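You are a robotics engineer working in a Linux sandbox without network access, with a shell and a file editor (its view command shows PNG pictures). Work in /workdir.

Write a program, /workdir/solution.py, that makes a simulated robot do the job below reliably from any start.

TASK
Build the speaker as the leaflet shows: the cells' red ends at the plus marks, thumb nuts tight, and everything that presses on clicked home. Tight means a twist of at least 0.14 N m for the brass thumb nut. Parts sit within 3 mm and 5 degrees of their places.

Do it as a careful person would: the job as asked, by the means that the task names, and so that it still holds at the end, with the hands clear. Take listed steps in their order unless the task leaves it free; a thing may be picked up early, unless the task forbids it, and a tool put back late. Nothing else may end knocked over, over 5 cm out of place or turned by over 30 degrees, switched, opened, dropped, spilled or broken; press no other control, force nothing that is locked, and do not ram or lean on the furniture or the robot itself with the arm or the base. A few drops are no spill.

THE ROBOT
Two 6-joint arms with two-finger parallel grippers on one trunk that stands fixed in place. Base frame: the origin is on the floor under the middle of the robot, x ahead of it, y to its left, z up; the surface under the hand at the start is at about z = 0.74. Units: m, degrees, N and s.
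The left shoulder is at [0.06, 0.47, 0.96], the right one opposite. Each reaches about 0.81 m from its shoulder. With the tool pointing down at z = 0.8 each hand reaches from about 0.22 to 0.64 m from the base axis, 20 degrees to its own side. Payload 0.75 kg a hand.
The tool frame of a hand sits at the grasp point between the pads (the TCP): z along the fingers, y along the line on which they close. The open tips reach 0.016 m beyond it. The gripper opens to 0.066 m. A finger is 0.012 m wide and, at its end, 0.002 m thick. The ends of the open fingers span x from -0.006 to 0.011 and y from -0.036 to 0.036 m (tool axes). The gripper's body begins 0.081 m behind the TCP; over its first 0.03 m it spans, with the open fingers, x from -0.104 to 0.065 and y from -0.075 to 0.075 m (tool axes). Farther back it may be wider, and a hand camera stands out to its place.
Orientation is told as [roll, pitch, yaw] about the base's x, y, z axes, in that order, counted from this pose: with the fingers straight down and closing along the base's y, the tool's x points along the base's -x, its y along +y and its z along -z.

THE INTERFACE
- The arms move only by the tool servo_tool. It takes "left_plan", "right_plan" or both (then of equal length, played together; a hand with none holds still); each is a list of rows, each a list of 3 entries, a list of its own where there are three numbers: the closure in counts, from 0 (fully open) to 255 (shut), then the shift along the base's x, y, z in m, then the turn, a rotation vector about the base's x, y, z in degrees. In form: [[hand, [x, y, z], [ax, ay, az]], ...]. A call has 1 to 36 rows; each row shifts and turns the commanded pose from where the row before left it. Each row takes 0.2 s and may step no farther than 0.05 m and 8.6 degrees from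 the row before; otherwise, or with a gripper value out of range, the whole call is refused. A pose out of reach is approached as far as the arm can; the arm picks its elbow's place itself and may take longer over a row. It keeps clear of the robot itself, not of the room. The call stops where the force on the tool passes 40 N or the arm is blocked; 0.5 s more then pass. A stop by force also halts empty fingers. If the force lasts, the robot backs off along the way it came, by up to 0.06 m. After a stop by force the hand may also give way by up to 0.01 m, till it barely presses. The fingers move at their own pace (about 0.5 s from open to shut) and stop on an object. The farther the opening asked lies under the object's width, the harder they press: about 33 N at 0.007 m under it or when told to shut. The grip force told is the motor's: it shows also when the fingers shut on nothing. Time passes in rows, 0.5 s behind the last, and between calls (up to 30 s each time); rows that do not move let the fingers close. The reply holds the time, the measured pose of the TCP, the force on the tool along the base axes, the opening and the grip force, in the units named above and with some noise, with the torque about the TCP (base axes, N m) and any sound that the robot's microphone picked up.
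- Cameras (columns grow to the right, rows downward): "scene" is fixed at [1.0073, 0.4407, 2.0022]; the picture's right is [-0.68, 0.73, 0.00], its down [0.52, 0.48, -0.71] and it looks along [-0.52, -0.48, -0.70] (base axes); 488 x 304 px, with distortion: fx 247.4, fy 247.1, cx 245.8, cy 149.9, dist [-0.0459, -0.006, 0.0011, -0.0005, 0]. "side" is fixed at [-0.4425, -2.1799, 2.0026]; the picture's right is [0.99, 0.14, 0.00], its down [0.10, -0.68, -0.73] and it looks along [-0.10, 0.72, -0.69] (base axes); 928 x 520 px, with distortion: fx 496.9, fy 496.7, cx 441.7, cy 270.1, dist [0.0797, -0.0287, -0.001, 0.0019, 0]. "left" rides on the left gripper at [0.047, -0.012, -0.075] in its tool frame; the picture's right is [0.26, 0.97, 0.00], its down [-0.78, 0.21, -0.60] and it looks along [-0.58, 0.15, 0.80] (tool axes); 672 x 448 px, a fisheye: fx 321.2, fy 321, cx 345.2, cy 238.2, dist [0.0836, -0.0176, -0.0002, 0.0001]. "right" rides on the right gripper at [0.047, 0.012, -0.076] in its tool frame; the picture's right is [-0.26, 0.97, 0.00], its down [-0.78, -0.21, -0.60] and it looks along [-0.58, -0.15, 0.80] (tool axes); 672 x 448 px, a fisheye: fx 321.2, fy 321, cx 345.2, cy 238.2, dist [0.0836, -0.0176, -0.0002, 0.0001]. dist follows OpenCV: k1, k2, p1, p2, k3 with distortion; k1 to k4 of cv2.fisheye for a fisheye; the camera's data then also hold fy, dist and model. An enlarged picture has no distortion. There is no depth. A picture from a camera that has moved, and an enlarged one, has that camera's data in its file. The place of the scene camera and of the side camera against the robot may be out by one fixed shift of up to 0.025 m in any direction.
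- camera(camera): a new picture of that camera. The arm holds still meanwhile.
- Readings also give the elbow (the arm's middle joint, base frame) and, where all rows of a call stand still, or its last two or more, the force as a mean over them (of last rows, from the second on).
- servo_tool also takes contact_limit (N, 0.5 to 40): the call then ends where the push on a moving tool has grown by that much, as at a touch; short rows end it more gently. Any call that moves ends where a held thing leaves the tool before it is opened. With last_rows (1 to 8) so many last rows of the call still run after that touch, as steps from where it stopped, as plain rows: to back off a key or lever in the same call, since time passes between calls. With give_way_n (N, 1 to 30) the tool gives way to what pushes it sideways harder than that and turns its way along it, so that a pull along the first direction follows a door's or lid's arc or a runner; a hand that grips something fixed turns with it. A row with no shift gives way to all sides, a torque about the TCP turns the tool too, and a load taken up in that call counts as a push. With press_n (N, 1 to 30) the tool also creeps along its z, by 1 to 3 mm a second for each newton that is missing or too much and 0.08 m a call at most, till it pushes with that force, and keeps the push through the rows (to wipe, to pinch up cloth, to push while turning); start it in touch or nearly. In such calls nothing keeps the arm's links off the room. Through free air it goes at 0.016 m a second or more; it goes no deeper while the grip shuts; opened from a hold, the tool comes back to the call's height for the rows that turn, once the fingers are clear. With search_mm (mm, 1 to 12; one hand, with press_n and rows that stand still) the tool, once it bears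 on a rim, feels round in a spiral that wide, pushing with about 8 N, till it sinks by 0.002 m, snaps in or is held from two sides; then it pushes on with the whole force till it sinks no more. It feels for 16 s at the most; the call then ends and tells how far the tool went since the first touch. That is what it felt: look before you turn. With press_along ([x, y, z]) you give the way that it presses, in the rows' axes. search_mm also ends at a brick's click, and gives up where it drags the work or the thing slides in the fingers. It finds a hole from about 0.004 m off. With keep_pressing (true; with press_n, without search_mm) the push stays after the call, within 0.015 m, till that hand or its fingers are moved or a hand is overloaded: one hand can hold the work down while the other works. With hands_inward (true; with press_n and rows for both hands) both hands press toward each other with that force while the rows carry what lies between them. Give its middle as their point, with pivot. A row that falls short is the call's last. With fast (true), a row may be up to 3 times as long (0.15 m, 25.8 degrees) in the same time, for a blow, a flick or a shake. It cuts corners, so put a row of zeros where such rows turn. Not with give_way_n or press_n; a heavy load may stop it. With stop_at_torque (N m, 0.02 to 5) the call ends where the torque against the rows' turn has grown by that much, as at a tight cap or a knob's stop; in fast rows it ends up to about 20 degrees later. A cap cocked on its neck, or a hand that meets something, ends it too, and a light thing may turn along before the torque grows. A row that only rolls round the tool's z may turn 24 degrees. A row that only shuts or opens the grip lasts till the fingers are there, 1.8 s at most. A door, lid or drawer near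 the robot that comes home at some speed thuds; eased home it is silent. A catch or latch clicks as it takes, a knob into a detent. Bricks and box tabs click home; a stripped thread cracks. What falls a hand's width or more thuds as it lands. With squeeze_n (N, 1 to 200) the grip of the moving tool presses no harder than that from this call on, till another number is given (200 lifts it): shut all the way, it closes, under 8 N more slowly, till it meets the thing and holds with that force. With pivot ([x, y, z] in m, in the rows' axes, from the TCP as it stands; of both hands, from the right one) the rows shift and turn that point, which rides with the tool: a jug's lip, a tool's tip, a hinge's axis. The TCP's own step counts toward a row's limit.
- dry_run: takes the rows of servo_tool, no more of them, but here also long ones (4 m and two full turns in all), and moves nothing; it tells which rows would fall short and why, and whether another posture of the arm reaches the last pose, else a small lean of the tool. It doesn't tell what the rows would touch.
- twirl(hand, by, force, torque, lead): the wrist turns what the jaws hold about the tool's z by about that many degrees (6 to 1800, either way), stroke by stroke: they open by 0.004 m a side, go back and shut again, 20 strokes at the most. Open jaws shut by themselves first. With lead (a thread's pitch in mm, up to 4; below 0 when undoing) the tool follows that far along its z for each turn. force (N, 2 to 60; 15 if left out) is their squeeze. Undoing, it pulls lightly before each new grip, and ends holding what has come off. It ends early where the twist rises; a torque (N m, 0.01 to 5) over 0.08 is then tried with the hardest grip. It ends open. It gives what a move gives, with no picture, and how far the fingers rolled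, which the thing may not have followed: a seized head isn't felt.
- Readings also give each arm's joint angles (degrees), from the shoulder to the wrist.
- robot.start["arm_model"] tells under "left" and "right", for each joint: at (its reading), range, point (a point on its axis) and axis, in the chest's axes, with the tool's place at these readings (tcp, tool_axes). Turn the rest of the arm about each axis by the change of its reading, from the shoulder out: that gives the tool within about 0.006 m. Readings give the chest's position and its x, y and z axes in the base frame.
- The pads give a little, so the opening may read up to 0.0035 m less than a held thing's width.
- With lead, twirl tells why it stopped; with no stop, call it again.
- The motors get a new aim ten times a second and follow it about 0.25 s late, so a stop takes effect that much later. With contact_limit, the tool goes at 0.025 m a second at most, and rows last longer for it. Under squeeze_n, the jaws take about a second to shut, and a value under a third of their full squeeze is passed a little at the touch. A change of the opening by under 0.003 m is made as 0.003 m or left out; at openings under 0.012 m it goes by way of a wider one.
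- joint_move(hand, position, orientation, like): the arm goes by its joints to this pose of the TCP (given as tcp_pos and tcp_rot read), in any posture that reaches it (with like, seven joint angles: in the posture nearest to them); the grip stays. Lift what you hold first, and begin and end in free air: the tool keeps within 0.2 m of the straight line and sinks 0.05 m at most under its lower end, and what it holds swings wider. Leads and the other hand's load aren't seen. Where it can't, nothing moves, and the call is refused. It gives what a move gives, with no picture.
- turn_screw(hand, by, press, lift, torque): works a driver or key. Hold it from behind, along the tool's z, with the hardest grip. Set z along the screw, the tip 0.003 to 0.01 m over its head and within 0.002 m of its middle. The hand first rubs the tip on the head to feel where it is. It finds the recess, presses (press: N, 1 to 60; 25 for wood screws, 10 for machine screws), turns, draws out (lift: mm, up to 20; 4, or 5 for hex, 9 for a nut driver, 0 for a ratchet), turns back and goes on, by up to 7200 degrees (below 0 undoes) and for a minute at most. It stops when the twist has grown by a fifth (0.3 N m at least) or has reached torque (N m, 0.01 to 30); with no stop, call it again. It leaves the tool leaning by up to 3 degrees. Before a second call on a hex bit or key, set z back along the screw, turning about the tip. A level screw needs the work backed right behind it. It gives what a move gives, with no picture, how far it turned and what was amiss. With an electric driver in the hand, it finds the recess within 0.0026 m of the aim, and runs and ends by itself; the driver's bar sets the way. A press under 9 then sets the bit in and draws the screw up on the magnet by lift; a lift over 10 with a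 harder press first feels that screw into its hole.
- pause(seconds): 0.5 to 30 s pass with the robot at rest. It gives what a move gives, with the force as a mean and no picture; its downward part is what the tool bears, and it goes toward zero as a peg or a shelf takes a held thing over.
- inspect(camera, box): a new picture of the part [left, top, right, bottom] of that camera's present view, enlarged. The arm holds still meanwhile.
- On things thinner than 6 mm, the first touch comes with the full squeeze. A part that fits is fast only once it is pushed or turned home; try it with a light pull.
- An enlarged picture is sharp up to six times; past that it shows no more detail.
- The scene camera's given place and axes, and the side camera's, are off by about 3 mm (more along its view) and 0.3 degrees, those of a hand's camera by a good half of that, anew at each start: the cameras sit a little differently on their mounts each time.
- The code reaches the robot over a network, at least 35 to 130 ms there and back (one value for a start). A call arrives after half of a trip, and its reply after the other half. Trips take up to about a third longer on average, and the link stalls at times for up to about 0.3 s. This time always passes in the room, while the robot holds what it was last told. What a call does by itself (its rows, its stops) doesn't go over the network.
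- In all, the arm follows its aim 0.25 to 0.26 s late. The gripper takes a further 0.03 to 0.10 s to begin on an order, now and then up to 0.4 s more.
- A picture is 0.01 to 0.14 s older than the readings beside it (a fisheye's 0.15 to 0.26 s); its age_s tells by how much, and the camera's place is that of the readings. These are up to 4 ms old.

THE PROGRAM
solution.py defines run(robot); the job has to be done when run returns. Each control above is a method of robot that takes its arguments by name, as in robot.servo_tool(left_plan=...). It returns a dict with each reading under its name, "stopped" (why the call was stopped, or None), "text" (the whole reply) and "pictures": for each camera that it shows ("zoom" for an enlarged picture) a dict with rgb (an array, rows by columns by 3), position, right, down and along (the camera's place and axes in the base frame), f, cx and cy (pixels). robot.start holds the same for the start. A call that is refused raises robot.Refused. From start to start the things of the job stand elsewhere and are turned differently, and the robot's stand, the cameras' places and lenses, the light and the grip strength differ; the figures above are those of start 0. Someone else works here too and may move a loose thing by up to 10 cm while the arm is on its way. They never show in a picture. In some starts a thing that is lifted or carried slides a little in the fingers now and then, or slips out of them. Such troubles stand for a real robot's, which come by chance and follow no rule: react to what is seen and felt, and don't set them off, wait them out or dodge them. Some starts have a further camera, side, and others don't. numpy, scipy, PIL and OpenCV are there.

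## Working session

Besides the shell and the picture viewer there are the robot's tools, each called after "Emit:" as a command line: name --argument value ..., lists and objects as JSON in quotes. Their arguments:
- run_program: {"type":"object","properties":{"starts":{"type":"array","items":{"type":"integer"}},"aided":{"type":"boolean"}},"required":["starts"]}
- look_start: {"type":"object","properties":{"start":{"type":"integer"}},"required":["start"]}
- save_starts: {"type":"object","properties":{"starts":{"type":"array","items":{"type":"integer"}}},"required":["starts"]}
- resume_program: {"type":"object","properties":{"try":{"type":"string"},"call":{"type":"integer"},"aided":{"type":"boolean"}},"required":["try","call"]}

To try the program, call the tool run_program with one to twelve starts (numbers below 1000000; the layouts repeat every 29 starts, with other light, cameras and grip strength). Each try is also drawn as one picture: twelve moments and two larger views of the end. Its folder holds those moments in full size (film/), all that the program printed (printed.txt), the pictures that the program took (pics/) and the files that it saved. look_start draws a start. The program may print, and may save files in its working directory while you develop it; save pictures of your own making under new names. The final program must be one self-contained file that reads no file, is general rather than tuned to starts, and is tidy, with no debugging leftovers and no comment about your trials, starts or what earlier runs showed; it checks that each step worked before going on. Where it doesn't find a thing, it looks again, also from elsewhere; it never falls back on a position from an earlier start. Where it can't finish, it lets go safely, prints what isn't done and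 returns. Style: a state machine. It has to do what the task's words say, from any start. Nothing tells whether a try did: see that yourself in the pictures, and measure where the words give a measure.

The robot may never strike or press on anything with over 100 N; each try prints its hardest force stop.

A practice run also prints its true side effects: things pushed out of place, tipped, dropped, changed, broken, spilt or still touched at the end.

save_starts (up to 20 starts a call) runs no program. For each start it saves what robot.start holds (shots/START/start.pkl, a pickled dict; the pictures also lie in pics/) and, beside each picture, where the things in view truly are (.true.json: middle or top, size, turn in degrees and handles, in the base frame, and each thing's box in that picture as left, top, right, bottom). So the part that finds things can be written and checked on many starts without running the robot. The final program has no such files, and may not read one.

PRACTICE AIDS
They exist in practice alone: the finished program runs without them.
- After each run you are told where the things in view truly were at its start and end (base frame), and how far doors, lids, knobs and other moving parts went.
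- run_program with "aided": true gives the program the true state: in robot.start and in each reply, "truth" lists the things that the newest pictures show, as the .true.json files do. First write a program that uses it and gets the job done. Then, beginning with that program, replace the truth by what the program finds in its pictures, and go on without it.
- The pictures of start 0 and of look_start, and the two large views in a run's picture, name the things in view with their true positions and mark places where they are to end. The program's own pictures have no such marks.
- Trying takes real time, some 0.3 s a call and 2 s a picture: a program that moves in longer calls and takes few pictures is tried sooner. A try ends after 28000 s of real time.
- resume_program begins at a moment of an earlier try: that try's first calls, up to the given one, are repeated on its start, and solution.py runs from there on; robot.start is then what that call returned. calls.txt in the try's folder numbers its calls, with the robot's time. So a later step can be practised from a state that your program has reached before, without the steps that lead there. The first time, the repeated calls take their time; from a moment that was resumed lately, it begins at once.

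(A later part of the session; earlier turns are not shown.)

Emit:
run_program --starts '[2030,2060,2091,2121,2152,2183,2214,2244,2275,2306]'

```text
start 2030: the program ran to its end; ended at 1691 s after 1246 calls; force stops 1, the hardest at 41 N; side effects: none; picture: runs/037_start2030/film.png
truly, at the start (base frame, m): speaker shell middle [0.507, -0.133, 0.77], turned 150.0 degrees; amplifier board middle [0.421, 0.341, 0.765], turned 20.0 degrees; speaker front panel middle [0.623, 0.181, 0.76], turned -98.0 degrees; speaker driver middle [0.641, -0.358, 0.763], turned -92.0 degrees; speaker driver middle [0.637, -0.478, 0.763], turned -92.0 degrees; lithium cell middle [0.537, 0.124, 0.753], turned -98.0 degrees; lithium cell middle [0.489, 0.131, 0.753], turned -98.0 degrees; brass thumb nut middle [0.449, 0.293, 0.75], turned 82.0 degrees; brass thumb nut middle [0.441, 0.235, 0.75], turned 82.0 degrees; brass thumb nut middle [0.433, 0.178, 0.75], turned 82.0 degrees; brass thumb nut middle [0.425, 0.12, 0.75], turned 82.0 degrees; round grille middle [0.556, -0.355, 0.752], turned 88.0 degrees; tweeter middle [0.468, -0.361, 0.755], turned 117.0 degrees; round grille middle [0.552, -0.475, 0.752], turned 88.0 degrees; tweeter middle [0.485, -0.483, 0.755], turned 88.0 degrees; volume knob middle [0.487, -0.413, 0.753], turned 88.0 degrees
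truly, at the end (base frame, m): speaker shell middle [0.374, -0.069, 0.77], turned -93.0 degrees; amplifier board middle [0.375, -0.069, 0.784], turned -93.0 degrees; speaker front panel middle [0.374, -0.069, 0.788], turned -93.0 degrees; speaker driver middle [0.37, -0.138, 0.781], turned -53.0 degrees; speaker driver middle [0.379, -0.002, 0.781], turned -34.0 degrees; lithium cell middle [0.357, -0.068, 0.759], turned -94.0 degrees; lithium cell middle [0.392, -0.07, 0.76], turned -94.0 degrees; brass thumb nut middle [0.409, -0.188, 0.796], turned 18.0 degrees; brass thumb nut middle [0.422, 0.046, 0.796], turned 33.0 degrees; brass thumb nut middle [0.34, 0.051, 0.796], turned 34.0 degrees; brass thumb nut middle [0.327, -0.183, 0.796], turned 12.0 degrees; round grille middle [0.37, -0.137, 0.798], turned 125.0 degrees; tweeter middle [0.368, -0.183, 0.794], turned 175.0 degrees; round grille middle [0.378, -0.001, 0.798], turned 146.0 degrees; tweeter middle [0.381, 0.044, 0.794], turned -175.0 degrees; volume knob middle [0.391, -0.07, 0.8], turned 126.0 degrees
Step 1: the cell is in its place.
Step 2: the cell is in its place.
Step 3: the amplifier board is in its place.
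Step 4: the front panel is in its place.
Step 5: the thumb nut is in its place.
Step 6: the thumb nut is in its place.
Step 7: the thumb nut is in its place.
Step 8: the thumb nut is in its place.
Step 9: the driver is in its place.
Step 10: the driver is in its place.
Step 11: the grille is in its place.
Step 12: the grille is in its place.
Step 13: the tweeter is in its place.
Step 14: the tweeter is in its place.
Step 15: the volume knob is in its place.
Step 16: the green cap is in its place.
Step 17: the white cap is in its place.
Step 18: the orange cap is in its place.
The speaker is built.

start 2060: the program ran to its end; ended at 1640 s after 892 calls; force stops 0; side effects: none; picture: runs/037_start2060/film.png
truly, at the start (base frame, m): speaker shell middle [0.516, -0.007, 0.77], turned -175.0 degrees; amplifier board middle [0.43, 0.38, 0.77], turned -130.0 degrees; speaker front panel middle [0.603, 0.314, 0.76], turned -95.0 degrees; speaker driver middle [0.624, -0.245, 0.763], turned -87.0 degrees; speaker driver middle [0.63, -0.365, 0.763], turned -87.0 degrees; lithium cell middle [0.519, 0.253, 0.753], turned -95.0 degrees; lithium cell middle [0.472, 0.257, 0.753], turned -95.0 degrees; brass thumb nut middle [0.423, 0.417, 0.75], turned 85.0 degrees; brass thumb nut middle [0.413, 0.301, 0.75], turned 85.0 degrees; brass thumb nut middle [0.408, 0.243, 0.75], turned 85.0 degrees; round grille middle [0.539, -0.249, 0.752], turned 93.0 degrees; tweeter middle [0.431, -0.224, 0.755], turned -82.0 degrees; round grille middle [0.545, -0.369, 0.752], turned 93.0 degrees; tweeter middle [0.479, -0.383, 0.755], turned 93.0 degrees; volume knob middle [0.475, -0.313, 0.753], turned 93.0 degrees; green button cap middle [0.425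, -0.37, 0.751], turned 93.0 degrees
truly, at the end (base frame, m): speaker shell middle [0.364, 0.004, 0.77], turned -87.0 degrees; amplifier board middle [0.364, 0.003, 0.784], turned -87.0 degrees; speaker front panel middle [0.364, 0.003, 0.788], turned -88.0 degrees; speaker driver middle [0.624, -0.245, 0.763], turned -87.0 degrees; speaker driver middle [0.63, -0.365, 0.763], turned -87.0 degrees; lithium cell middle [0.346, 0.003, 0.76], turned -87.0 degrees; lithium cell middle [0.381, 0.005, 0.76], turned -87.0 degrees; brass thumb nut middle [0.328, -0.115, 0.796], turned 2.0 degrees; brass thumb nut middle [0.366, -0.073, 0.752], turned -104.0 degrees; brass thumb nut middle [0.399, 0.123, 0.796], turned 61.0 degrees; brass thumb nut middle [0.317, 0.119, 0.796], turned 49.0 degrees; round grille middle [0.539, -0.249, 0.752], turned 93.0 degrees; tweeter middle [0.431, -0.224, 0.755], turned -82.0 degrees; round grille middle [0.545, -0.369, 0.752], turned 93.0 degrees; tweeter middle [0.479, -0.383, 0.755], turned 93.0 degrees; volume knob middle [0.475, -0.313, 0.753], turned 93.0 degrees
Step 1: the cell is in its place.
Step 2: the cell is in its place.
Step 3: the amplifier board is in its place.
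Step 4: the front panel is in its place.
Step 5: the thumb nut is in its place.
Step 6: the thumb nut is in its place.
Step 7: the thumb nut is in its place.
place: the right arm was stopped: stopped in row 5 (right hand): the held thing left the tool; the commanded pose is now the measured one
choose: no hand can take the thumb nut to its place
choose: no hand can take the thumb nut to its place
pick: the fingers did not shut on the part
pick: the fingers did not shut on the part
Not done: thumb nut, driver, driver, grille, grille, tweeter, tweeter, volume knob, green cap, white cap, orange cap

start 2091: the program ran to its end; ended at 1682 s after 1224 calls; force stops 0; side effects: none; picture: runs/037_start2091/film.png
truly, at the start (base frame, m): speaker shell middle [0.445, 0.05, 0.77], turned 173.0 degrees; amplifier board middle [0.43, 0.394, 0.766], turned -81.0 degrees; speaker front panel middle [0.56, 0.309, 0.76], turned -92.0 degrees; speaker driver middle [0.586, -0.271, 0.763], turned -94.0 degrees; speaker driver middle [0.578, -0.391, 0.763], turned -94.0 degrees; lithium cell middle [0.479, 0.244, 0.753], turned -92.0 degrees; lithium cell middle [0.431, 0.246, 0.753], turned -92.0 degrees; brass thumb nut middle [0.376, 0.403, 0.75], turned 88.0 degrees; brass thumb nut middle [0.373, 0.345, 0.75], turned 88.0 degrees; brass thumb nut middle [0.371, 0.287, 0.75], turned 88.0 degrees; brass thumb nut middle [0.369, 0.229, 0.75], turned 88.0 degrees; round grille middle [0.501, -0.266, 0.752], turned 86.0 degrees; tweeter middle [0.405, -0.157, 0.75], turned -7.0 degrees; round grille middle [0.493, -0.385, 0.752], turned 86.0 degrees; tweeter middle [0.425, -0.391, 0.755], turned 86.0 degrees; volume knob middle [0.43, -0.321,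 0.753], turned 86.0 degrees
truly, at the end (base frame, m): speaker shell middle [0.322, 0.011, 0.77], turned -95.0 degrees; amplifier board middle [0.322, 0.012, 0.784], turned -95.0 degrees; speaker front panel middle [0.322, 0.011, 0.788], turned -95.0 degrees; speaker driver middle [0.317, -0.057, 0.781], turned -58.0 degrees; speaker driver middle [0.329, 0.079, 0.781], turned -39.0 degrees; lithium cell middle [0.304, 0.013, 0.76], turned -96.0 degrees; lithium cell middle [0.339, 0.009, 0.759], turned -95.0 degrees; brass thumb nut middle [0.352, -0.109, 0.796], turned -82.0 degrees; brass thumb nut middle [0.373, 0.124, 0.796], turned 40.0 degrees; brass thumb nut middle [0.291, 0.131, 0.796], turned 45.0 degrees; brass thumb nut middle [0.271, -0.102, 0.796], turned 18.0 degrees; round grille middle [0.328, 0.079, 0.798], turned 132.0 degrees; tweeter middle [0.312, -0.103, 0.794], turned 120.0 degrees; round grille middle [0.316, -0.057, 0.798], turned 131.0 degrees; tweeter middle [0.332, 0.124, 0.794], turned 91.0 degrees; volume knob middle [0.338, 0.01, 0.8], turned 122.0 degrees
Step 1: the cell is in its place.
Step 2: the cell is in its place.
Step 3: the amplifier board is in its place.
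Step 4: the front panel is in its place.
Step 5: the thumb nut is in its place.
Step 6: the thumb nut is in its place.
Step 7: the thumb nut is in its place.
Step 8: the thumb nut is in its place.
Step 9: the driver is in its place.
Step 10: the driver is in its place.
Step 11: the grille is in its place.
Step 12: the grille is in its place.
Step 13: the tweeter is in its place.
Step 14: the tweeter is in its place.
Step 15: the volume knob is in its place.
Step 16: the green cap is in its place.
Step 17: the white cap is in its place.
Step 18: the orange cap is in its place.
The speaker is built.

start 2121: the program ran to its end; ended at 1671 s after 1210 calls; force stops 0; side effects: none; picture: runs/037_start2121/film.png
truly, at the start (base frame, m): speaker shell middle [0.525, 0.049, 0.77], turned 161.0 degrees; amplifier board middle [0.396, 0.384, 0.767], turned -176.0 degrees; speaker front panel middle [0.622, 0.389, 0.76], turned -87.0 degrees; speaker driver middle [0.623, -0.226, 0.763], turned -95.0 degrees; speaker driver middle [0.613, -0.346, 0.763], turned -95.0 degrees; lithium cell middle [0.547, 0.318, 0.753], turned -87.0 degrees; lithium cell middle [0.499, 0.316, 0.753], turned -87.0 degrees; brass thumb nut middle [0.43, 0.468, 0.75], turned 93.0 degrees; brass thumb nut middle [0.436, 0.352, 0.75], turned 93.0 degrees; brass thumb nut middle [0.438, 0.294, 0.75], turned 93.0 degrees; round grille middle [0.539, -0.219, 0.752], turned 85.0 degrees; tweeter middle [0.42, -0.178, 0.755], turned -54.0 degrees; round grille middle [0.528, -0.338, 0.752], turned 85.0 degrees; tweeter middle [0.461, -0.342, 0.755], turned 85.0 degrees; volume knob middle [0.467, -0.272, 0.753], turned 85.0 degrees; green button cap middle [0.409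, -0.323, 0.751], turned 85.0 degrees
truly, at the end (base frame, m): speaker shell middle [0.371, 0.029, 0.77], turned -89.0 degrees; amplifier board middle [0.37, 0.028, 0.784], turned -89.0 degrees; speaker front panel middle [0.371, 0.029, 0.788], turned -89.0 degrees; speaker driver middle [0.37, 0.097, 0.781], turned -56.0 degrees; speaker driver middle [0.372, -0.039, 0.781], turned -46.0 degrees; lithium cell middle [0.353, 0.029, 0.76], turned -90.0 degrees; lithium cell middle [0.388, 0.029, 0.76], turned -89.0 degrees; brass thumb nut middle [0.414, -0.087, 0.796], turned 17.0 degrees; brass thumb nut middle [0.332, -0.089, 0.796], turned 32.0 degrees; brass thumb nut middle [0.409, 0.147, 0.796], turned 47.0 degrees; brass thumb nut middle [0.327, 0.145, 0.796], turned 57.0 degrees; round grille middle [0.37, 0.097, 0.798], turned 142.0 degrees; tweeter middle [0.369, 0.143, 0.794], turned -44.0 degrees; round grille middle [0.372, -0.039, 0.798], turned 115.0 degrees; tweeter middle [0.373, -0.085, 0.794], turned 135.0 degrees; volume knob middle [0.386, 0.029, 0.8], turned 115.0 degrees
Step 1: the cell is in its place.
Step 2: the cell is in its place.
Step 3: the amplifier board is in its place.
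Step 4: the front panel is in its place.
Step 5: the thumb nut is in its place.
Step 6: the thumb nut is in its place.
Step 7: the thumb nut is in its place.
Step 8: the thumb nut is in its place.
Step 9: the driver is in its place.
Step 10: the driver is in its place.
Step 11: the grille is in its place.
Step 12: the grille is in its place.
Step 13: the tweeter is in its place.
Step 14: the tweeter is in its place.
Step 15: the volume knob is in its place.
Step 16: the green cap is in its place.
Step 17: the white cap is in its place.
Step 18: the orange cap is in its place.
The speaker is built.

start 2152: the program ran to its end; ended at 1661 s after 1204 calls; force stops 0; side effects: none; picture: runs/037_start2152/film.png
truly, at the start (base frame, m): speaker shell middle [0.606, -0.089, 0.77], turned -45.0 degrees; amplifier board middle [0.453, 0.354, 0.765], turned 2.0 degrees; speaker front panel middle [0.655, 0.221, 0.76], turned -90.0 degrees; speaker driver middle [0.66, -0.324, 0.763], turned -93.0 degrees; speaker driver middle [0.655, -0.444, 0.763], turned -93.0 degrees; lithium cell middle [0.577, 0.152, 0.753], turned -90.0 degrees; lithium cell middle [0.529, 0.152, 0.753], turned -90.0 degrees; brass thumb nut middle [0.467, 0.307, 0.75], turned 90.0 degrees; brass thumb nut middle [0.467, 0.249, 0.75], turned 90.0 degrees; brass thumb nut middle [0.467, 0.191, 0.75], turned 90.0 degrees; brass thumb nut middle [0.467, 0.133, 0.75], turned 90.0 degrees; round grille middle [0.576, -0.32, 0.752], turned 87.0 degrees; tweeter middle [0.518, -0.265, 0.755], turned -83.0 degrees; round grille middle [0.57, -0.44, 0.752], turned 87.0 degrees; tweeter middle [0.503, -0.447, 0.755], turned 87.0 degrees; volume knob middle [0.506, -0.377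, 0.753], turned 87.0 degrees
truly, at the end (base frame, m): speaker shell middle [0.428, -0.049, 0.77], turned -98.0 degrees; amplifier board middle [0.428, -0.048, 0.784], turned -98.0 degrees; speaker front panel middle [0.428, -0.049, 0.788], turned -98.0 degrees; speaker driver middle [0.438, 0.018, 0.781], turned -46.0 degrees; speaker driver middle [0.42, -0.116, 0.781], turned -59.0 degrees; lithium cell middle [0.411, -0.046, 0.759], turned -99.0 degrees; lithium cell middle [0.445, -0.051, 0.76], turned -98.0 degrees; brass thumb nut middle [0.484, 0.062, 0.796], turned 52.0 degrees; brass thumb nut middle [0.371, -0.159, 0.796], turned 23.0 degrees; brass thumb nut middle [0.453, -0.17, 0.796], turned 21.0 degrees; brass thumb nut middle [0.403, 0.073, 0.796], turned 65.0 degrees; round grille middle [0.438, 0.018, 0.798], turned 121.0 degrees; tweeter middle [0.413, -0.162, 0.794], turned -80.0 degrees; round grille middle [0.419, -0.117, 0.798], turned 130.0 degrees; tweeter middle [0.444, 0.064, 0.794], turned 110.0 degrees; volume knob middle [0.444, -0.051, 0.8], turned 120.0 degrees
Step 1: the cell is in its place.
Step 2: the cell is in its place.
Step 3: the amplifier board is in its place.
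Step 4: the front panel is in its place.
Step 5: the thumb nut is in its place.
Step 6: the thumb nut is in its place.
Step 7: the thumb nut is in its place.
Step 8: the thumb nut is in its place.
Step 9: the driver is in its place.
Step 10: the driver is in its place.
Step 11: the grille is in its place.
Step 12: the grille is in its place.
Step 13: the tweeter is in its place.
Step 14: the tweeter is in its place.
Step 15: the volume knob is in its place.
Step 16: the green cap is in its place.
Step 17: the white cap is in its place.
Step 18: the orange cap is in its place.
The speaker is built.

start 2183: the program ran to its end; ended at 1383 s after 1187 calls; force stops 0; side effects: none; picture: runs/037_start2183/film.png
truly, at the start (base frame, m): speaker shell middle [0.474, 0.01, 0.77], turned 2.0 degrees; amplifier board middle [0.376, 0.381, 0.768], turned -15.0 degrees; speaker front panel middle [0.607, 0.341, 0.76], turned -81.0 degrees; speaker driver middle [0.646, -0.207, 0.763], turned -89.0 degrees; speaker driver middle [0.648, -0.327, 0.763], turned -89.0 degrees; lithium cell middle [0.54, 0.262, 0.753], turned -81.0 degrees; lithium cell middle [0.493, 0.255, 0.753], turned -81.0 degrees; brass thumb nut middle [0.417, 0.341, 0.75], turned 97.0 degrees; brass thumb nut middle [0.426, 0.284, 0.75], turned 99.0 degrees; round grille middle [0.561, -0.208, 0.752], turned 91.0 degrees; tweeter middle [0.411, -0.147, 0.755], turned 151.0 degrees; round grille middle [0.563, -0.328, 0.752], turned 91.0 degrees; tweeter middle [0.496, -0.339, 0.755], turned 91.0 degrees; volume knob middle [0.495, -0.269, 0.753], turned 91.0 degrees; green button cap middle [0.443, -0.325, 0.751], turned 91.0 degrees; white button cap middle [0.48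, -0.182, 0.751], turned -163.0 degrees
truly, at the end (base frame, m): speaker shell middle [0.364, 0.013, 0.77], turned -86.0 degrees; amplifier board middle [0.365, 0.013, 0.784], turned -86.0 degrees; speaker front panel middle [0.365, 0.013, 0.788], turned -86.0 degrees; speaker driver middle [0.646, -0.207, 0.763], turned -89.0 degrees; speaker driver middle [0.648, -0.327, 0.763], turned -89.0 degrees; lithium cell middle [0.347, 0.012, 0.76], turned -87.0 degrees; lithium cell middle [0.382, 0.014, 0.759], turned -87.0 degrees; brass thumb nut middle [0.316, 0.127, 0.796], turned 54.0 degrees; brass thumb nut middle [0.398, 0.132, 0.796], turned 21.0 degrees; brass thumb nut middle [0.437, 0.229, 0.75], turned 84.0 degrees; round grille middle [0.561, -0.208, 0.752], turned 91.0 degrees; tweeter middle [0.411, -0.147, 0.755], turned 151.0 degrees; round grille middle [0.563, -0.328, 0.752], turned 91.0 degrees; tweeter middle [0.496, -0.339, 0.755], turned 91.0 degrees; volume knob middle [0.495, -0.269, 0.753], turned 91.0 degrees; green button cap middle [0.443, -0.325, 0.751], turned 91.0 degrees
Step 1: the cell is in its place.
Step 2: the cell is in its place.
Step 3: the amplifier board is in its place.
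pick: the left arm falls short of a pose
Step 4: the front panel is in its place.
Step 5: the thumb nut is in its place.
place: the seat of the thumb nut does not show clearly
insert: the thumb nut does not go in
insert: the thumb nut does not go in
insert: the left arm falls short of a pose
insert: the thumb nut does not go in
insert: the thumb nut does not go in
insert: the thumb nut does not go in
insert: the thumb nut does not go in
insert: the thumb nut does not go in
insert: the thumb nut does not go in
insert: the thumb nut does not go in
insert: the thumb nut does not go in
Not done: thumb nut, thumb nut, thumb nut, driver, driver, grille, grille, tweeter, tweeter, volume knob, green cap, white cap, orange cap

start 2214: the program ran to its end; ended at 1718 s after 1274 calls; force stops 0; side effects: none; picture: runs/037_start2214/film.png
truly, at the start (base frame, m): speaker shell middle [0.56, 0.094, 0.77], turned 149.0 degrees; amplifier board middle [0.399, 0.464, 0.77], turned 63.0 degrees; speaker front panel middle [0.603, 0.38, 0.76], turned -89.0 degrees; speaker driver middle [0.615, -0.217, 0.763], turned -90.0 degrees; speaker driver middle [0.615, -0.337, 0.763], turned -90.0 degrees; lithium cell middle [0.526, 0.311, 0.753], turned -89.0 degrees; lithium cell middle [0.478, 0.31, 0.753], turned -89.0 degrees; brass thumb nut middle [0.414, 0.406, 0.75], turned 91.0 degrees; brass thumb nut middle [0.415, 0.348, 0.75], turned 91.0 degrees; brass thumb nut middle [0.416, 0.29, 0.75], turned 91.0 degrees; round grille middle [0.53, -0.217, 0.752], turned 90.0 degrees; tweeter middle [0.507, -0.123, 0.751], turned 91.0 degrees; round grille middle [0.53, -0.337, 0.752], turned 90.0 degrees; tweeter middle [0.463, -0.347, 0.755],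 turned 90.0 degrees; volume knob middle [0.463, -0.277, 0.753], turned 90.0 degrees; green button cap middle [0.41, -0.332, 0.751], turned 90.0 degrees
truly, at the end (base frame, m): speaker shell middle [0.383, 0.02, 0.77], turned -102.0 degrees; amplifier board middle [0.383, 0.019, 0.784], turned -101.0 degrees; speaker front panel middle [0.383, 0.019, 0.788], turned -102.0 degrees; speaker driver middle [0.398, 0.086, 0.781], turned -52.0 degrees; speaker driver middle [0.37, -0.048, 0.781], turned -41.0 degrees; lithium cell middle [0.366, 0.023, 0.759], turned -102.0 degrees; lithium cell middle [0.4, 0.016, 0.759], turned -102.0 degrees; brass thumb nut middle [0.4, -0.103, 0.796], turned 12.0 degrees; brass thumb nut middle [0.367, 0.143, 0.796], turned 41.0 degrees; brass thumb nut middle [0.447, 0.126, 0.796], turned 47.0 degrees; brass thumb nut middle [0.32, -0.087, 0.796], turned 40.0 degrees; round grille middle [0.397, 0.085, 0.798], turned 141.0 degrees; tweeter middle [0.36, -0.093, 0.794], turned 67.0 degrees; round grille middle [0.37, -0.048, 0.798], turned 128.0 degrees; tweeter middle [0.407, 0.13, 0.794], turned 107.0 degrees; volume knob middle [0.399, 0.016, 0.8], turned 119.0 degrees
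Step 1: the cell is in its place.
Step 2: the cell is in its place.
Step 3: the amplifier board is in its place.
Step 4: the front panel is in its place.
Step 5: the thumb nut is in its place.
Step 6: the thumb nut is in its place.
Step 7: the thumb nut is in its place.
Step 8: the thumb nut is in its place.
Step 9: the driver is in its place.
Step 10: the driver is in its place.
Step 11: the grille is in its place.
Step 12: the grille is in its place.
Step 13: the tweeter is in its place.
Step 14: the tweeter is in its place.
Step 15: the volume knob is in its place.
Step 16: the green cap is in its place.
Step 17: the white cap is in its place.
Step 18: the orange cap is in its place.
The speaker is built.

start 2244: the program ran to its end; ended at 1501 s after 1075 calls; force stops 0; side effects: none; picture: runs/037_start2244/film.png
truly, at the start (base frame, m): speaker shell middle [0.519, -0.107, 0.77], turned -33.0 degrees; amplifier board middle [0.39, 0.354, 0.762], turned -124.0 degrees; speaker front panel middle [0.57, 0.201, 0.76], turned -89.0 degrees; speaker driver middle [0.57, -0.355, 0.763], turned -90.0 degrees; speaker driver middle [0.57, -0.475, 0.763], turned -90.0 degrees; lithium cell middle [0.493, 0.132, 0.753], turned -89.0 degrees; lithium cell middle [0.445, 0.131, 0.753], turned -89.0 degrees; brass thumb nut middle [0.381, 0.285, 0.75], turned 91.0 degrees; brass thumb nut middle [0.382, 0.227, 0.75], turned 91.0 degrees; brass thumb nut middle [0.383, 0.169, 0.75], turned 91.0 degrees; brass thumb nut middle [0.384, 0.111, 0.75], turned 91.0 degrees; round grille middle [0.485, -0.355, 0.752], turned 90.0 degrees; tweeter middle [0.34, -0.323, 0.755], turned 134.0 degrees; round grille middle [0.485, -0.475, 0.752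], turned 90.0 degrees; tweeter middle [0.418, -0.485, 0.755], turned 90.0 degrees; volume knob middle [0.418, -0.415, 0.753], turned 90.0 degrees
truly, at the end (base frame, m): speaker shell middle [0.317, -0.094, 0.77], turned -93.0 degrees; amplifier board middle [0.317, -0.095, 0.784], turned -92.0 degrees; speaker front panel middle [0.317, -0.094, 0.788], turned -93.0 degrees; speaker driver middle [0.314, -0.161, 0.781], turned -53.0 degrees; speaker driver middle [0.321, -0.026, 0.781], turned -33.0 degrees; lithium cell middle [0.299, -0.093, 0.76], turned -93.0 degrees; lithium cell middle [0.334, -0.095, 0.759], turned -93.0 degrees; brass thumb nut middle [0.281, 0.025, 0.796], turned 16.0 degrees; brass thumb nut middle [0.352, -0.213, 0.796], turned 105.0 degrees; brass thumb nut middle [0.271, -0.209, 0.796], turned 15.0 degrees; brass thumb nut middle [0.363, 0.021, 0.796], turned 76.0 degrees; round grille middle [0.314, -0.161, 0.798], turned 128.0 degrees; tweeter middle [0.311, -0.207, 0.794], turned 179.0 degrees; round grille middle [0.32, -0.026, 0.798], turned 147.0 degrees; tweeter middle [0.322, 0.02, 0.794], turned 157.0 degrees; volume knob middle [0.333, -0.095, 0.8], turned 138.0 degrees
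Step 1: the cell is in its place.
Step 2: the cell is in its place.
Step 3: the amplifier board is in its place.
Step 4: the front panel is in its place.
Step 5: the thumb nut is in its place.
Step 6: the thumb nut is in its place.
Step 7: the thumb nut is in its place.
Step 8: the thumb nut is in its place.
Step 9: the driver is in its place.
Step 10: the driver is in its place.
Step 11: the grille is in its place.
Step 12: the grille is in its place.
Step 13: the tweeter is in its place.
Step 14: the tweeter is in its place.
Step 15: the volume knob is in its place.
Step 16: the green cap is in its place.
Step 17: the white cap is in its place.
Step 18: the orange cap is in its place.
The speaker is built.

start 2275: the program ran to its end; ended at 1573 s after 1148 calls; force stops 0; side effects: none; picture: runs/037_start2275/film.png
truly, at the start (base frame, m): speaker shell middle [0.54, -0.096, 0.77], turned 120.0 degrees; amplifier board middle [0.478, 0.287, 0.767], turned 103.0 degrees; speaker front panel middle [0.599, 0.206, 0.76], turned -98.0 degrees; speaker driver middle [0.611, -0.363, 0.763], turned -89.0 degrees; speaker driver middle [0.614, -0.483, 0.763], turned -89.0 degrees; lithium cell middle [0.513, 0.149, 0.753], turned -98.0 degrees; lithium cell middle [0.465, 0.156, 0.753], turned -98.0 degrees; brass thumb nut middle [0.425, 0.318, 0.75], turned 82.0 degrees; brass thumb nut middle [0.417, 0.26, 0.75], turned 82.0 degrees; brass thumb nut middle [0.409, 0.203, 0.75], turned 82.0 degrees; brass thumb nut middle [0.402, 0.145, 0.75], turned 82.0 degrees; round grille middle [0.526, -0.365, 0.752], turned 91.0 degrees; tweeter middle [0.466, -0.324, 0.755], turned 72.0 degrees; round grille middle [0.529, -0.485, 0.752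], turned 91.0 degrees; tweeter middle [0.462, -0.496, 0.755], turned 91.0 degrees; volume knob middle [0.46, -0.426, 0.753], turned 91.0 degrees
truly, at the end (base frame, m): speaker shell middle [0.375, -0.042, 0.77], turned -87.0 degrees; amplifier board middle [0.375, -0.043, 0.784], turned -87.0 degrees; speaker front panel middle [0.375, -0.042, 0.788], turned -88.0 degrees; speaker driver middle [0.379, -0.111, 0.781], turned -47.0 degrees; speaker driver middle [0.373, 0.025, 0.781], turned -23.0 degrees; lithium cell middle [0.357, -0.043, 0.759], turned -87.0 degrees; lithium cell middle [0.392, -0.041, 0.759], turned -87.0 degrees; brass thumb nut middle [0.41, 0.077, 0.796], turned 42.0 degrees; brass thumb nut middle [0.328, 0.073, 0.796], turned 49.0 degrees; brass thumb nut middle [0.339, -0.161, 0.796], turned 43.0 degrees; brass thumb nut middle [0.421, -0.157, 0.796], turned 27.0 degrees; round grille middle [0.378, -0.11, 0.798], turned 133.0 degrees; tweeter middle [0.37, 0.071, 0.794], turned 173.0 degrees; round grille middle [0.372, 0.025, 0.798], turned 154.0 degrees; tweeter middle [0.38, -0.156, 0.794], turned -174.0 degrees; volume knob middle [0.391, -0.042, 0.8], turned 134.0 degrees
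Step 1: the cell is in its place.
Step 2: the cell is in its place.
Step 3: the amplifier board is in its place.
Step 4: the front panel is in its place.
Step 5: the thumb nut is in its place.
Step 6: the thumb nut is in its place.
Step 7: the thumb nut is in its place.
Step 8: the thumb nut is in its place.
Step 9: the driver is in its place.
Step 10: the driver is in its place.
Step 11: the grille is in its place.
Step 12: the grille is in its place.
Step 13: the tweeter is in its place.
Step 14: the tweeter is in its place.
Step 15: the volume knob is in its place.
Step 16: the green cap is in its place.
Step 17: the white cap is in its place.
Step 18: the orange cap is in its place.
The speaker is built.

start 2306: the program ran to its end; ended at 1607 s after 1146 calls; force stops 0; side effects: none; picture: runs/037_start2306/film.png
truly, at the start (base frame, m): speaker shell middle [0.459, -0.013, 0.77], turned 166.0 degrees; amplifier board middle [0.3, 0.355, 0.768], turned 98.0 degrees; speaker front panel middle [0.512, 0.295, 0.76], turned -95.0 degrees; speaker driver middle [0.553, -0.229, 0.763], turned -91.0 degrees; speaker driver middle [0.55, -0.349, 0.763], turned -91.0 degrees; lithium cell middle [0.428, 0.234, 0.753], turned -95.0 degrees; lithium cell middle [0.381, 0.238, 0.753], turned -95.0 degrees; brass thumb nut middle [0.333, 0.398, 0.75], turned 85.0 degrees; brass thumb nut middle [0.322, 0.283, 0.75], turned 85.0 degrees; brass thumb nut middle [0.317, 0.225, 0.75], turned 85.0 degrees; round grille middle [0.468, -0.226, 0.752], turned 89.0 degrees; tweeter middle [0.319, -0.188, 0.755], turned 18.0 degrees; round grille middle [0.465, -0.346, 0.752], turned 89.0 degrees; tweeter middle [0.397, -0.355, 0.755], turned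 89.0 degrees; volume knob middle [0.399, -0.285, 0.753], turned 89.0 degrees; green button cap middle [0.345, -0.338, 0.751], turned 89.0 degrees
truly, at the end (base frame, m): speaker shell middle [0.275, -0.02, 0.77], turned -92.0 degrees; amplifier board middle [0.275, -0.021, 0.784], turned -91.0 degrees; speaker front panel middle [0.275, -0.021, 0.788], turned -92.0 degrees; speaker driver middle [0.274, -0.089, 0.781], turned -63.0 degrees; speaker driver middle [0.278, 0.046, 0.781], turned -34.0 degrees; lithium cell middle [0.257, -0.02, 0.759], turned -93.0 degrees; lithium cell middle [0.292, -0.021, 0.76], turned -93.0 degrees; brass thumb nut middle [0.23, -0.136, 0.796], turned 60.0 degrees; brass thumb nut middle [0.312, -0.139, 0.796], turned 52.0 degrees; brass thumb nut middle [0.32, 0.095, 0.796], turned 55.0 degrees; brass thumb nut middle [0.238, 0.098, 0.796], turned 48.0 degrees; round grille middle [0.278, 0.047, 0.798], turned 125.0 degrees; tweeter middle [0.272, -0.135, 0.794], turned -43.0 degrees; round grille middle [0.273, -0.089, 0.798], turned 128.0 degrees; tweeter middle [0.279, 0.093, 0.794], turned 77.0 degrees; volume knob middle [0.291, -0.022, 0.8], turned 121.0 degrees
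Step 1: the cell is in its place.
Step 2: the cell is in its place.
Step 3: the amplifier board is in its place.
Step 4: the front panel is in its place.
Step 5: the thumb nut is in its place.
Step 6: the thumb nut is in its place.
Step 7: the thumb nut is in its place.
Step 8: the thumb nut is in its place.
Step 9: the driver is in its place.
Step 10: the driver is in its place.
Step 11: the grille is in its place.
Step 12: the grille is in its place.
Step 13: the tweeter is in its place.
Step 14: the tweeter is in its place.
Step 15: the volume knob is in its place.
Step 16: the green cap is in its place.
Step 17: the white cap is in its place.
Step 18: the orange cap is in its place.
The speaker is built.
```

```bash
cd /workdir; cmp solution.py /tmp/solution_037.py && echo same; ls runs/037_start2183 runs/037_start2183/film; ls runs/037_start2183/pics | wc -l; ls runs/037_start2060/pics | wc -l; grep -n "left the tool" runs/037_start2060/calls.txt | head; tail -3 runs/037_start2183/calls.txt
```

```text
same
runs/037_start2183:
calls.txt
film
film.png
pics
printed.txt
solution.py

runs/037_start2183/film:
00_0s.png
01_38s.png
02_96s.png
03_140s.png
04_224s.png
05_313s.png
06_487s.png
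07_674s.png
08_829s.png
09_968s.png
10_1191s.png
11_1383s.png
256
388
1185 1378.2 s servo_tool
1186 1379.6 s servo_tool
1187 1383.2 s servo_tool
```

View /workdir/runs/037_start2183/film.png

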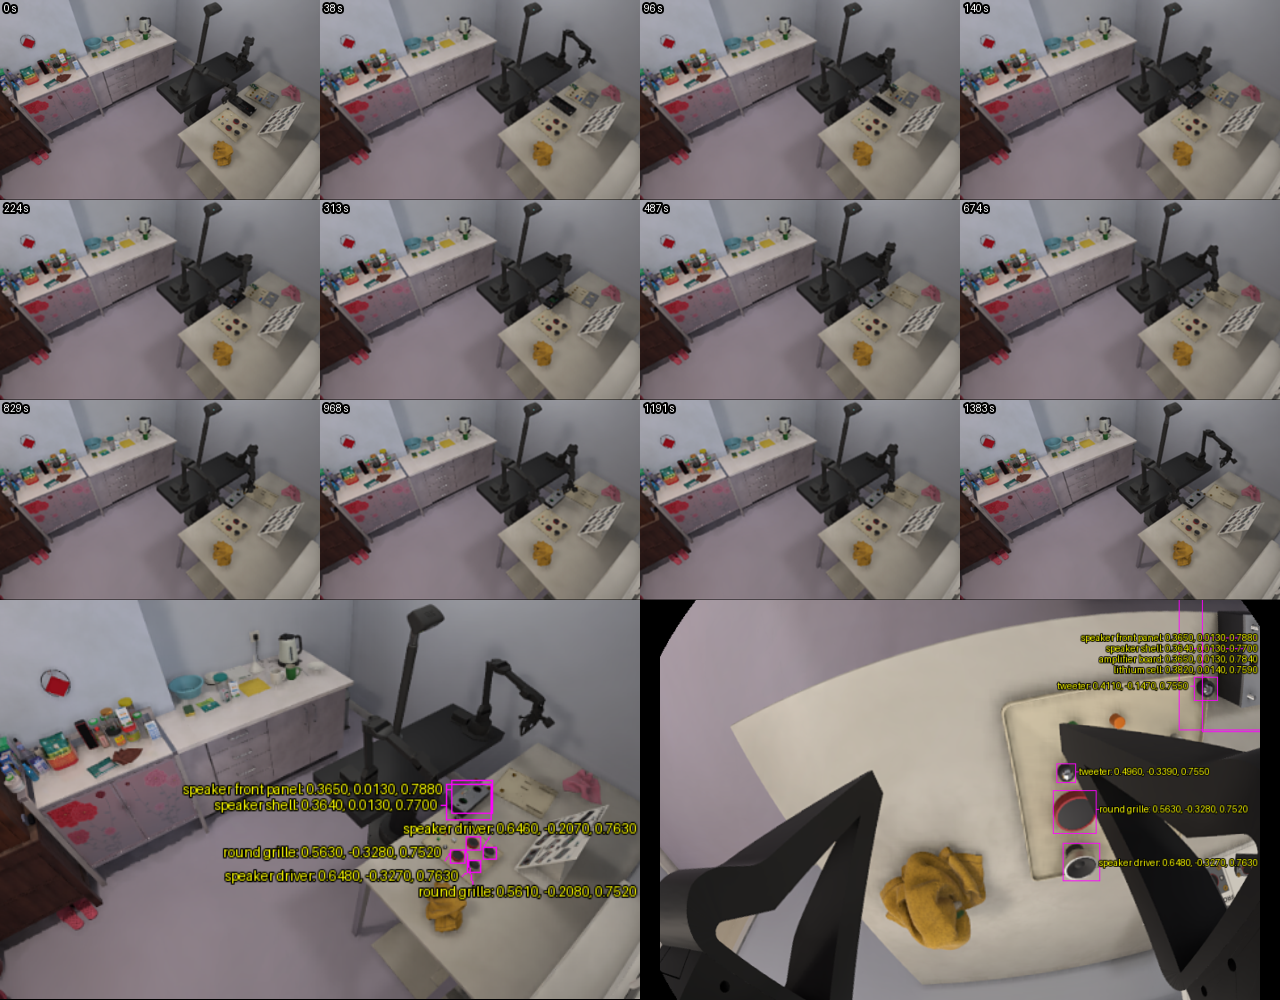

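View /workdir/runs/037_start2060/film.png

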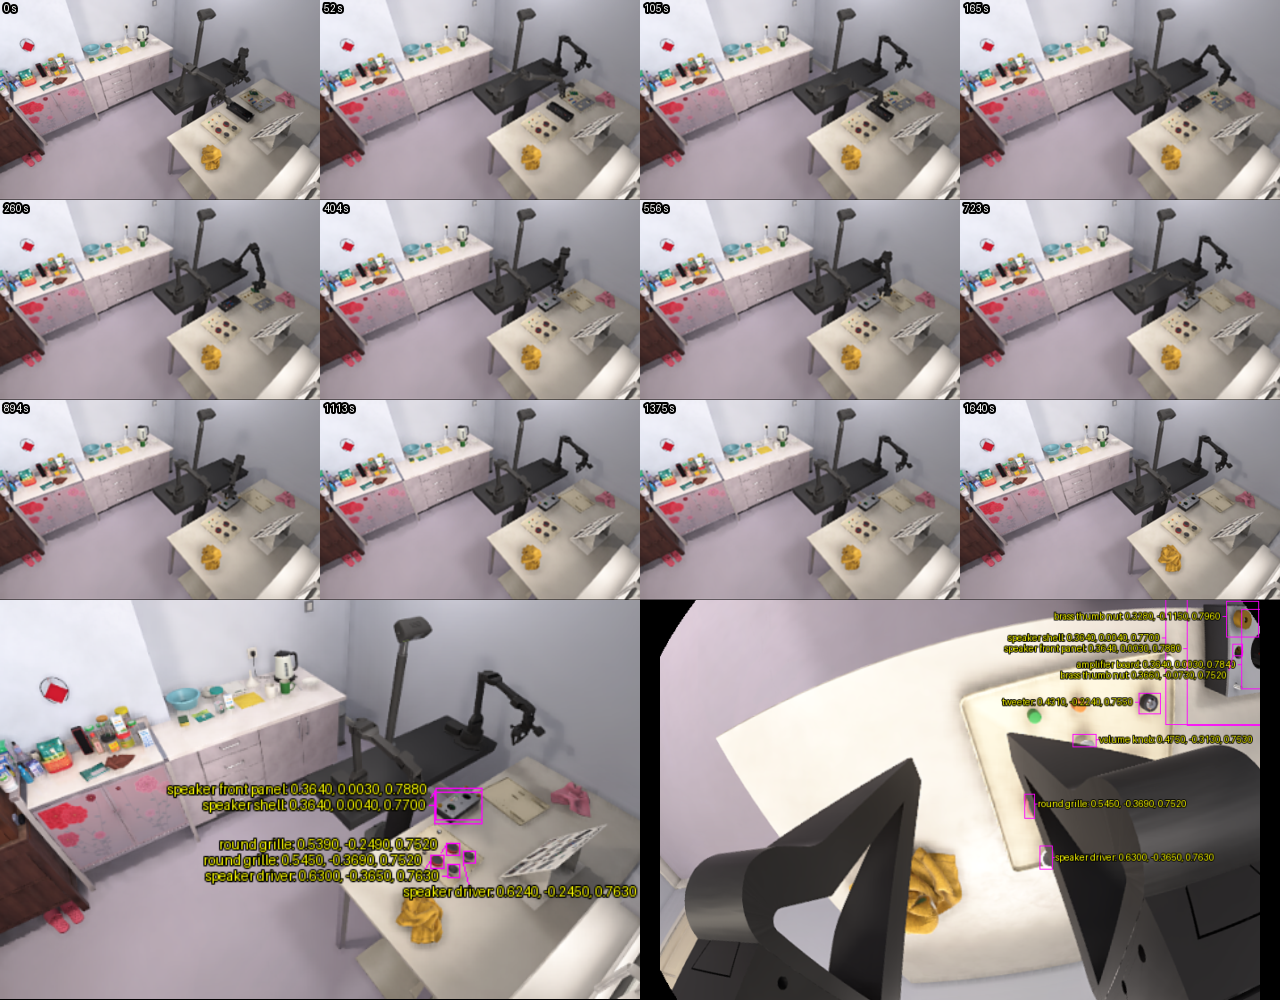

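```bash
cd /workdir; for d in runs/037_start*; do echo $d $(stat -c %y $d/solution.py | cut -c12-19) $(stat -c %y $d/film.png | cut -c12-19); done; cat dev/pv.py; ls runs/037_start2183/pics | grep png | tail -75 | tr '\n' ' '; sed -n 296,314p src/h_job.py
```

```text
runs/037_start2030 04:48:57 00:00:00
runs/037_start2060 04:48:30 00:00:00
runs/037_start2091 04:48:31 00:00:00
runs/037_start2121 04:47:57 00:00:00
runs/037_start2152 04:48:00 00:00:00
runs/037_start2183 04:48:32 00:00:00
runs/037_start2214 04:48:52 00:00:00
runs/037_start2244 04:48:00 00:00:00
runs/037_start2275 04:48:00 00:00:00
runs/037_start2306 04:48:32 00:00:00
# pv.py RUN FROM TO size cols [out]  : program's own pictures by call number
import sys,glob,json,re; sys.path.insert(0,'/workdir/dev')
import numpy as np,cv2
from plot import grid
run,a,b,size,cols=sys.argv[1],*map(int,sys.argv[2:6])
fs=sorted((int(re.search(r'(\d+)_zoom',f).group(1)),f) for f in glob.glob(f'/workdir/runs/{run}/pics/*_zoom.png'))
ims=[]
for n,f in fs:
    if a<=n<=b:
        im=cv2.imread(f); im=(255*(im/255)**.8).astype(np.uint8); k=size/max(im.shape[:2]); im=cv2.resize(im,None,fx=k,fy=k,interpolation=cv2.INTER_AREA); cv2.putText(im,str(n),(3,14),0,.5,(0,255,255)); ims.append(im)
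grid(ims,cols,sys.argv[6] if len(sys.argv)>6 else '/tmp/a.png'); print(len(ims))
144_zoom.png 148_zoom.png 152_zoom.png 156_zoom.png 164_zoom.png 167_zoom.png 185_zoom.png 190_zoom.png 192_zoom.png 203_zoom.png 205_zoom.png 225_zoom.png 230_zoom.png 234_zoom.png 245_zoom.png 247_zoom.png 264_zoom.png 268_zoom.png 274_zoom.png 278_zoom.png 280_zoom.png 285_zoom.png 287_zoom.png 296_zoom.png 315_zoom.png 319_zoom.png 324_zoom.png 332_zoom.png 334_zoom.png 351_zoom.png 355_zoom.png 367_zoom.png 372_zoom.png 378_zoom.png 383_zoom.png 388_zoom.png 394_zoom.png 403_zoom.png 408_zoom.png 414_zoom.png 422_zoom.png 424_zoom.png 437_zoom.png 441_zoom.png 453_zoom.png 465_zoom.png 470_zoom.png 476_zoom.png 486_zoom.png 491_zoom.png 503_zoom.png 507_zoom.png 511_zoom.png 518_zoom.png 522_zoom.png 525_zoom.png 527_zoom.png 585_zoom.png 588_zoom.png 590_zoom.png 667_zoom.png 670_zoom.png 672_zoom.png 733_zoom.png 736_zoom.png 738_zoom.png 805_zoom.png 808_zoom.png 810_zoom.png 864_zoom.png 867_zoom.png 869_zoom.png 936_zoom.png 939_zoom.png 941_zoom.png         return "pick"

    def pick(self):
        """Comes closer to the part look by look, the last from just above it, and takes it."""
        arm, item, part = self.arm, self.item, self.item.part
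        arm.set_opening(jaw_width(part))
        depth = carry(item.pose, part.shape.corners)[:, 2].max() - carry(item.pose @ arm.grip, FINGER_POINTS)[:, 2].min() + 4 * MM
        across, close, tried = 5, False, item.tried
        for _ in range(4):
            before, item.tried = item.pose, [*tried, item.pose @ arm.grip]
            if close:
                self.hover_over(item.pose @ arm.grip, depth)
            else:
                arm.travel(self.peek_pose(part, item.pose @ arm.grip, max(HOVER, depth + 0.015)))
            view = self.eye.look(carry(item.pose, part.shape.corners + np.sign(part.shape.corners - part.shape.middle) * 0.015))
            seen = pinpoint(view, item.shape, item.pose, item.spread(across), self.bench.loose(item))
            if part in (CELL, BOARD, PANEL) and seen.score < 0.65:
                seen = rocked(view, part.shape, seen, self.bench.loose(item))
            rival = part.topples and other_posture(view, Item(part, seen.pose, seen.score), self.bench.built(), across > 2)
```

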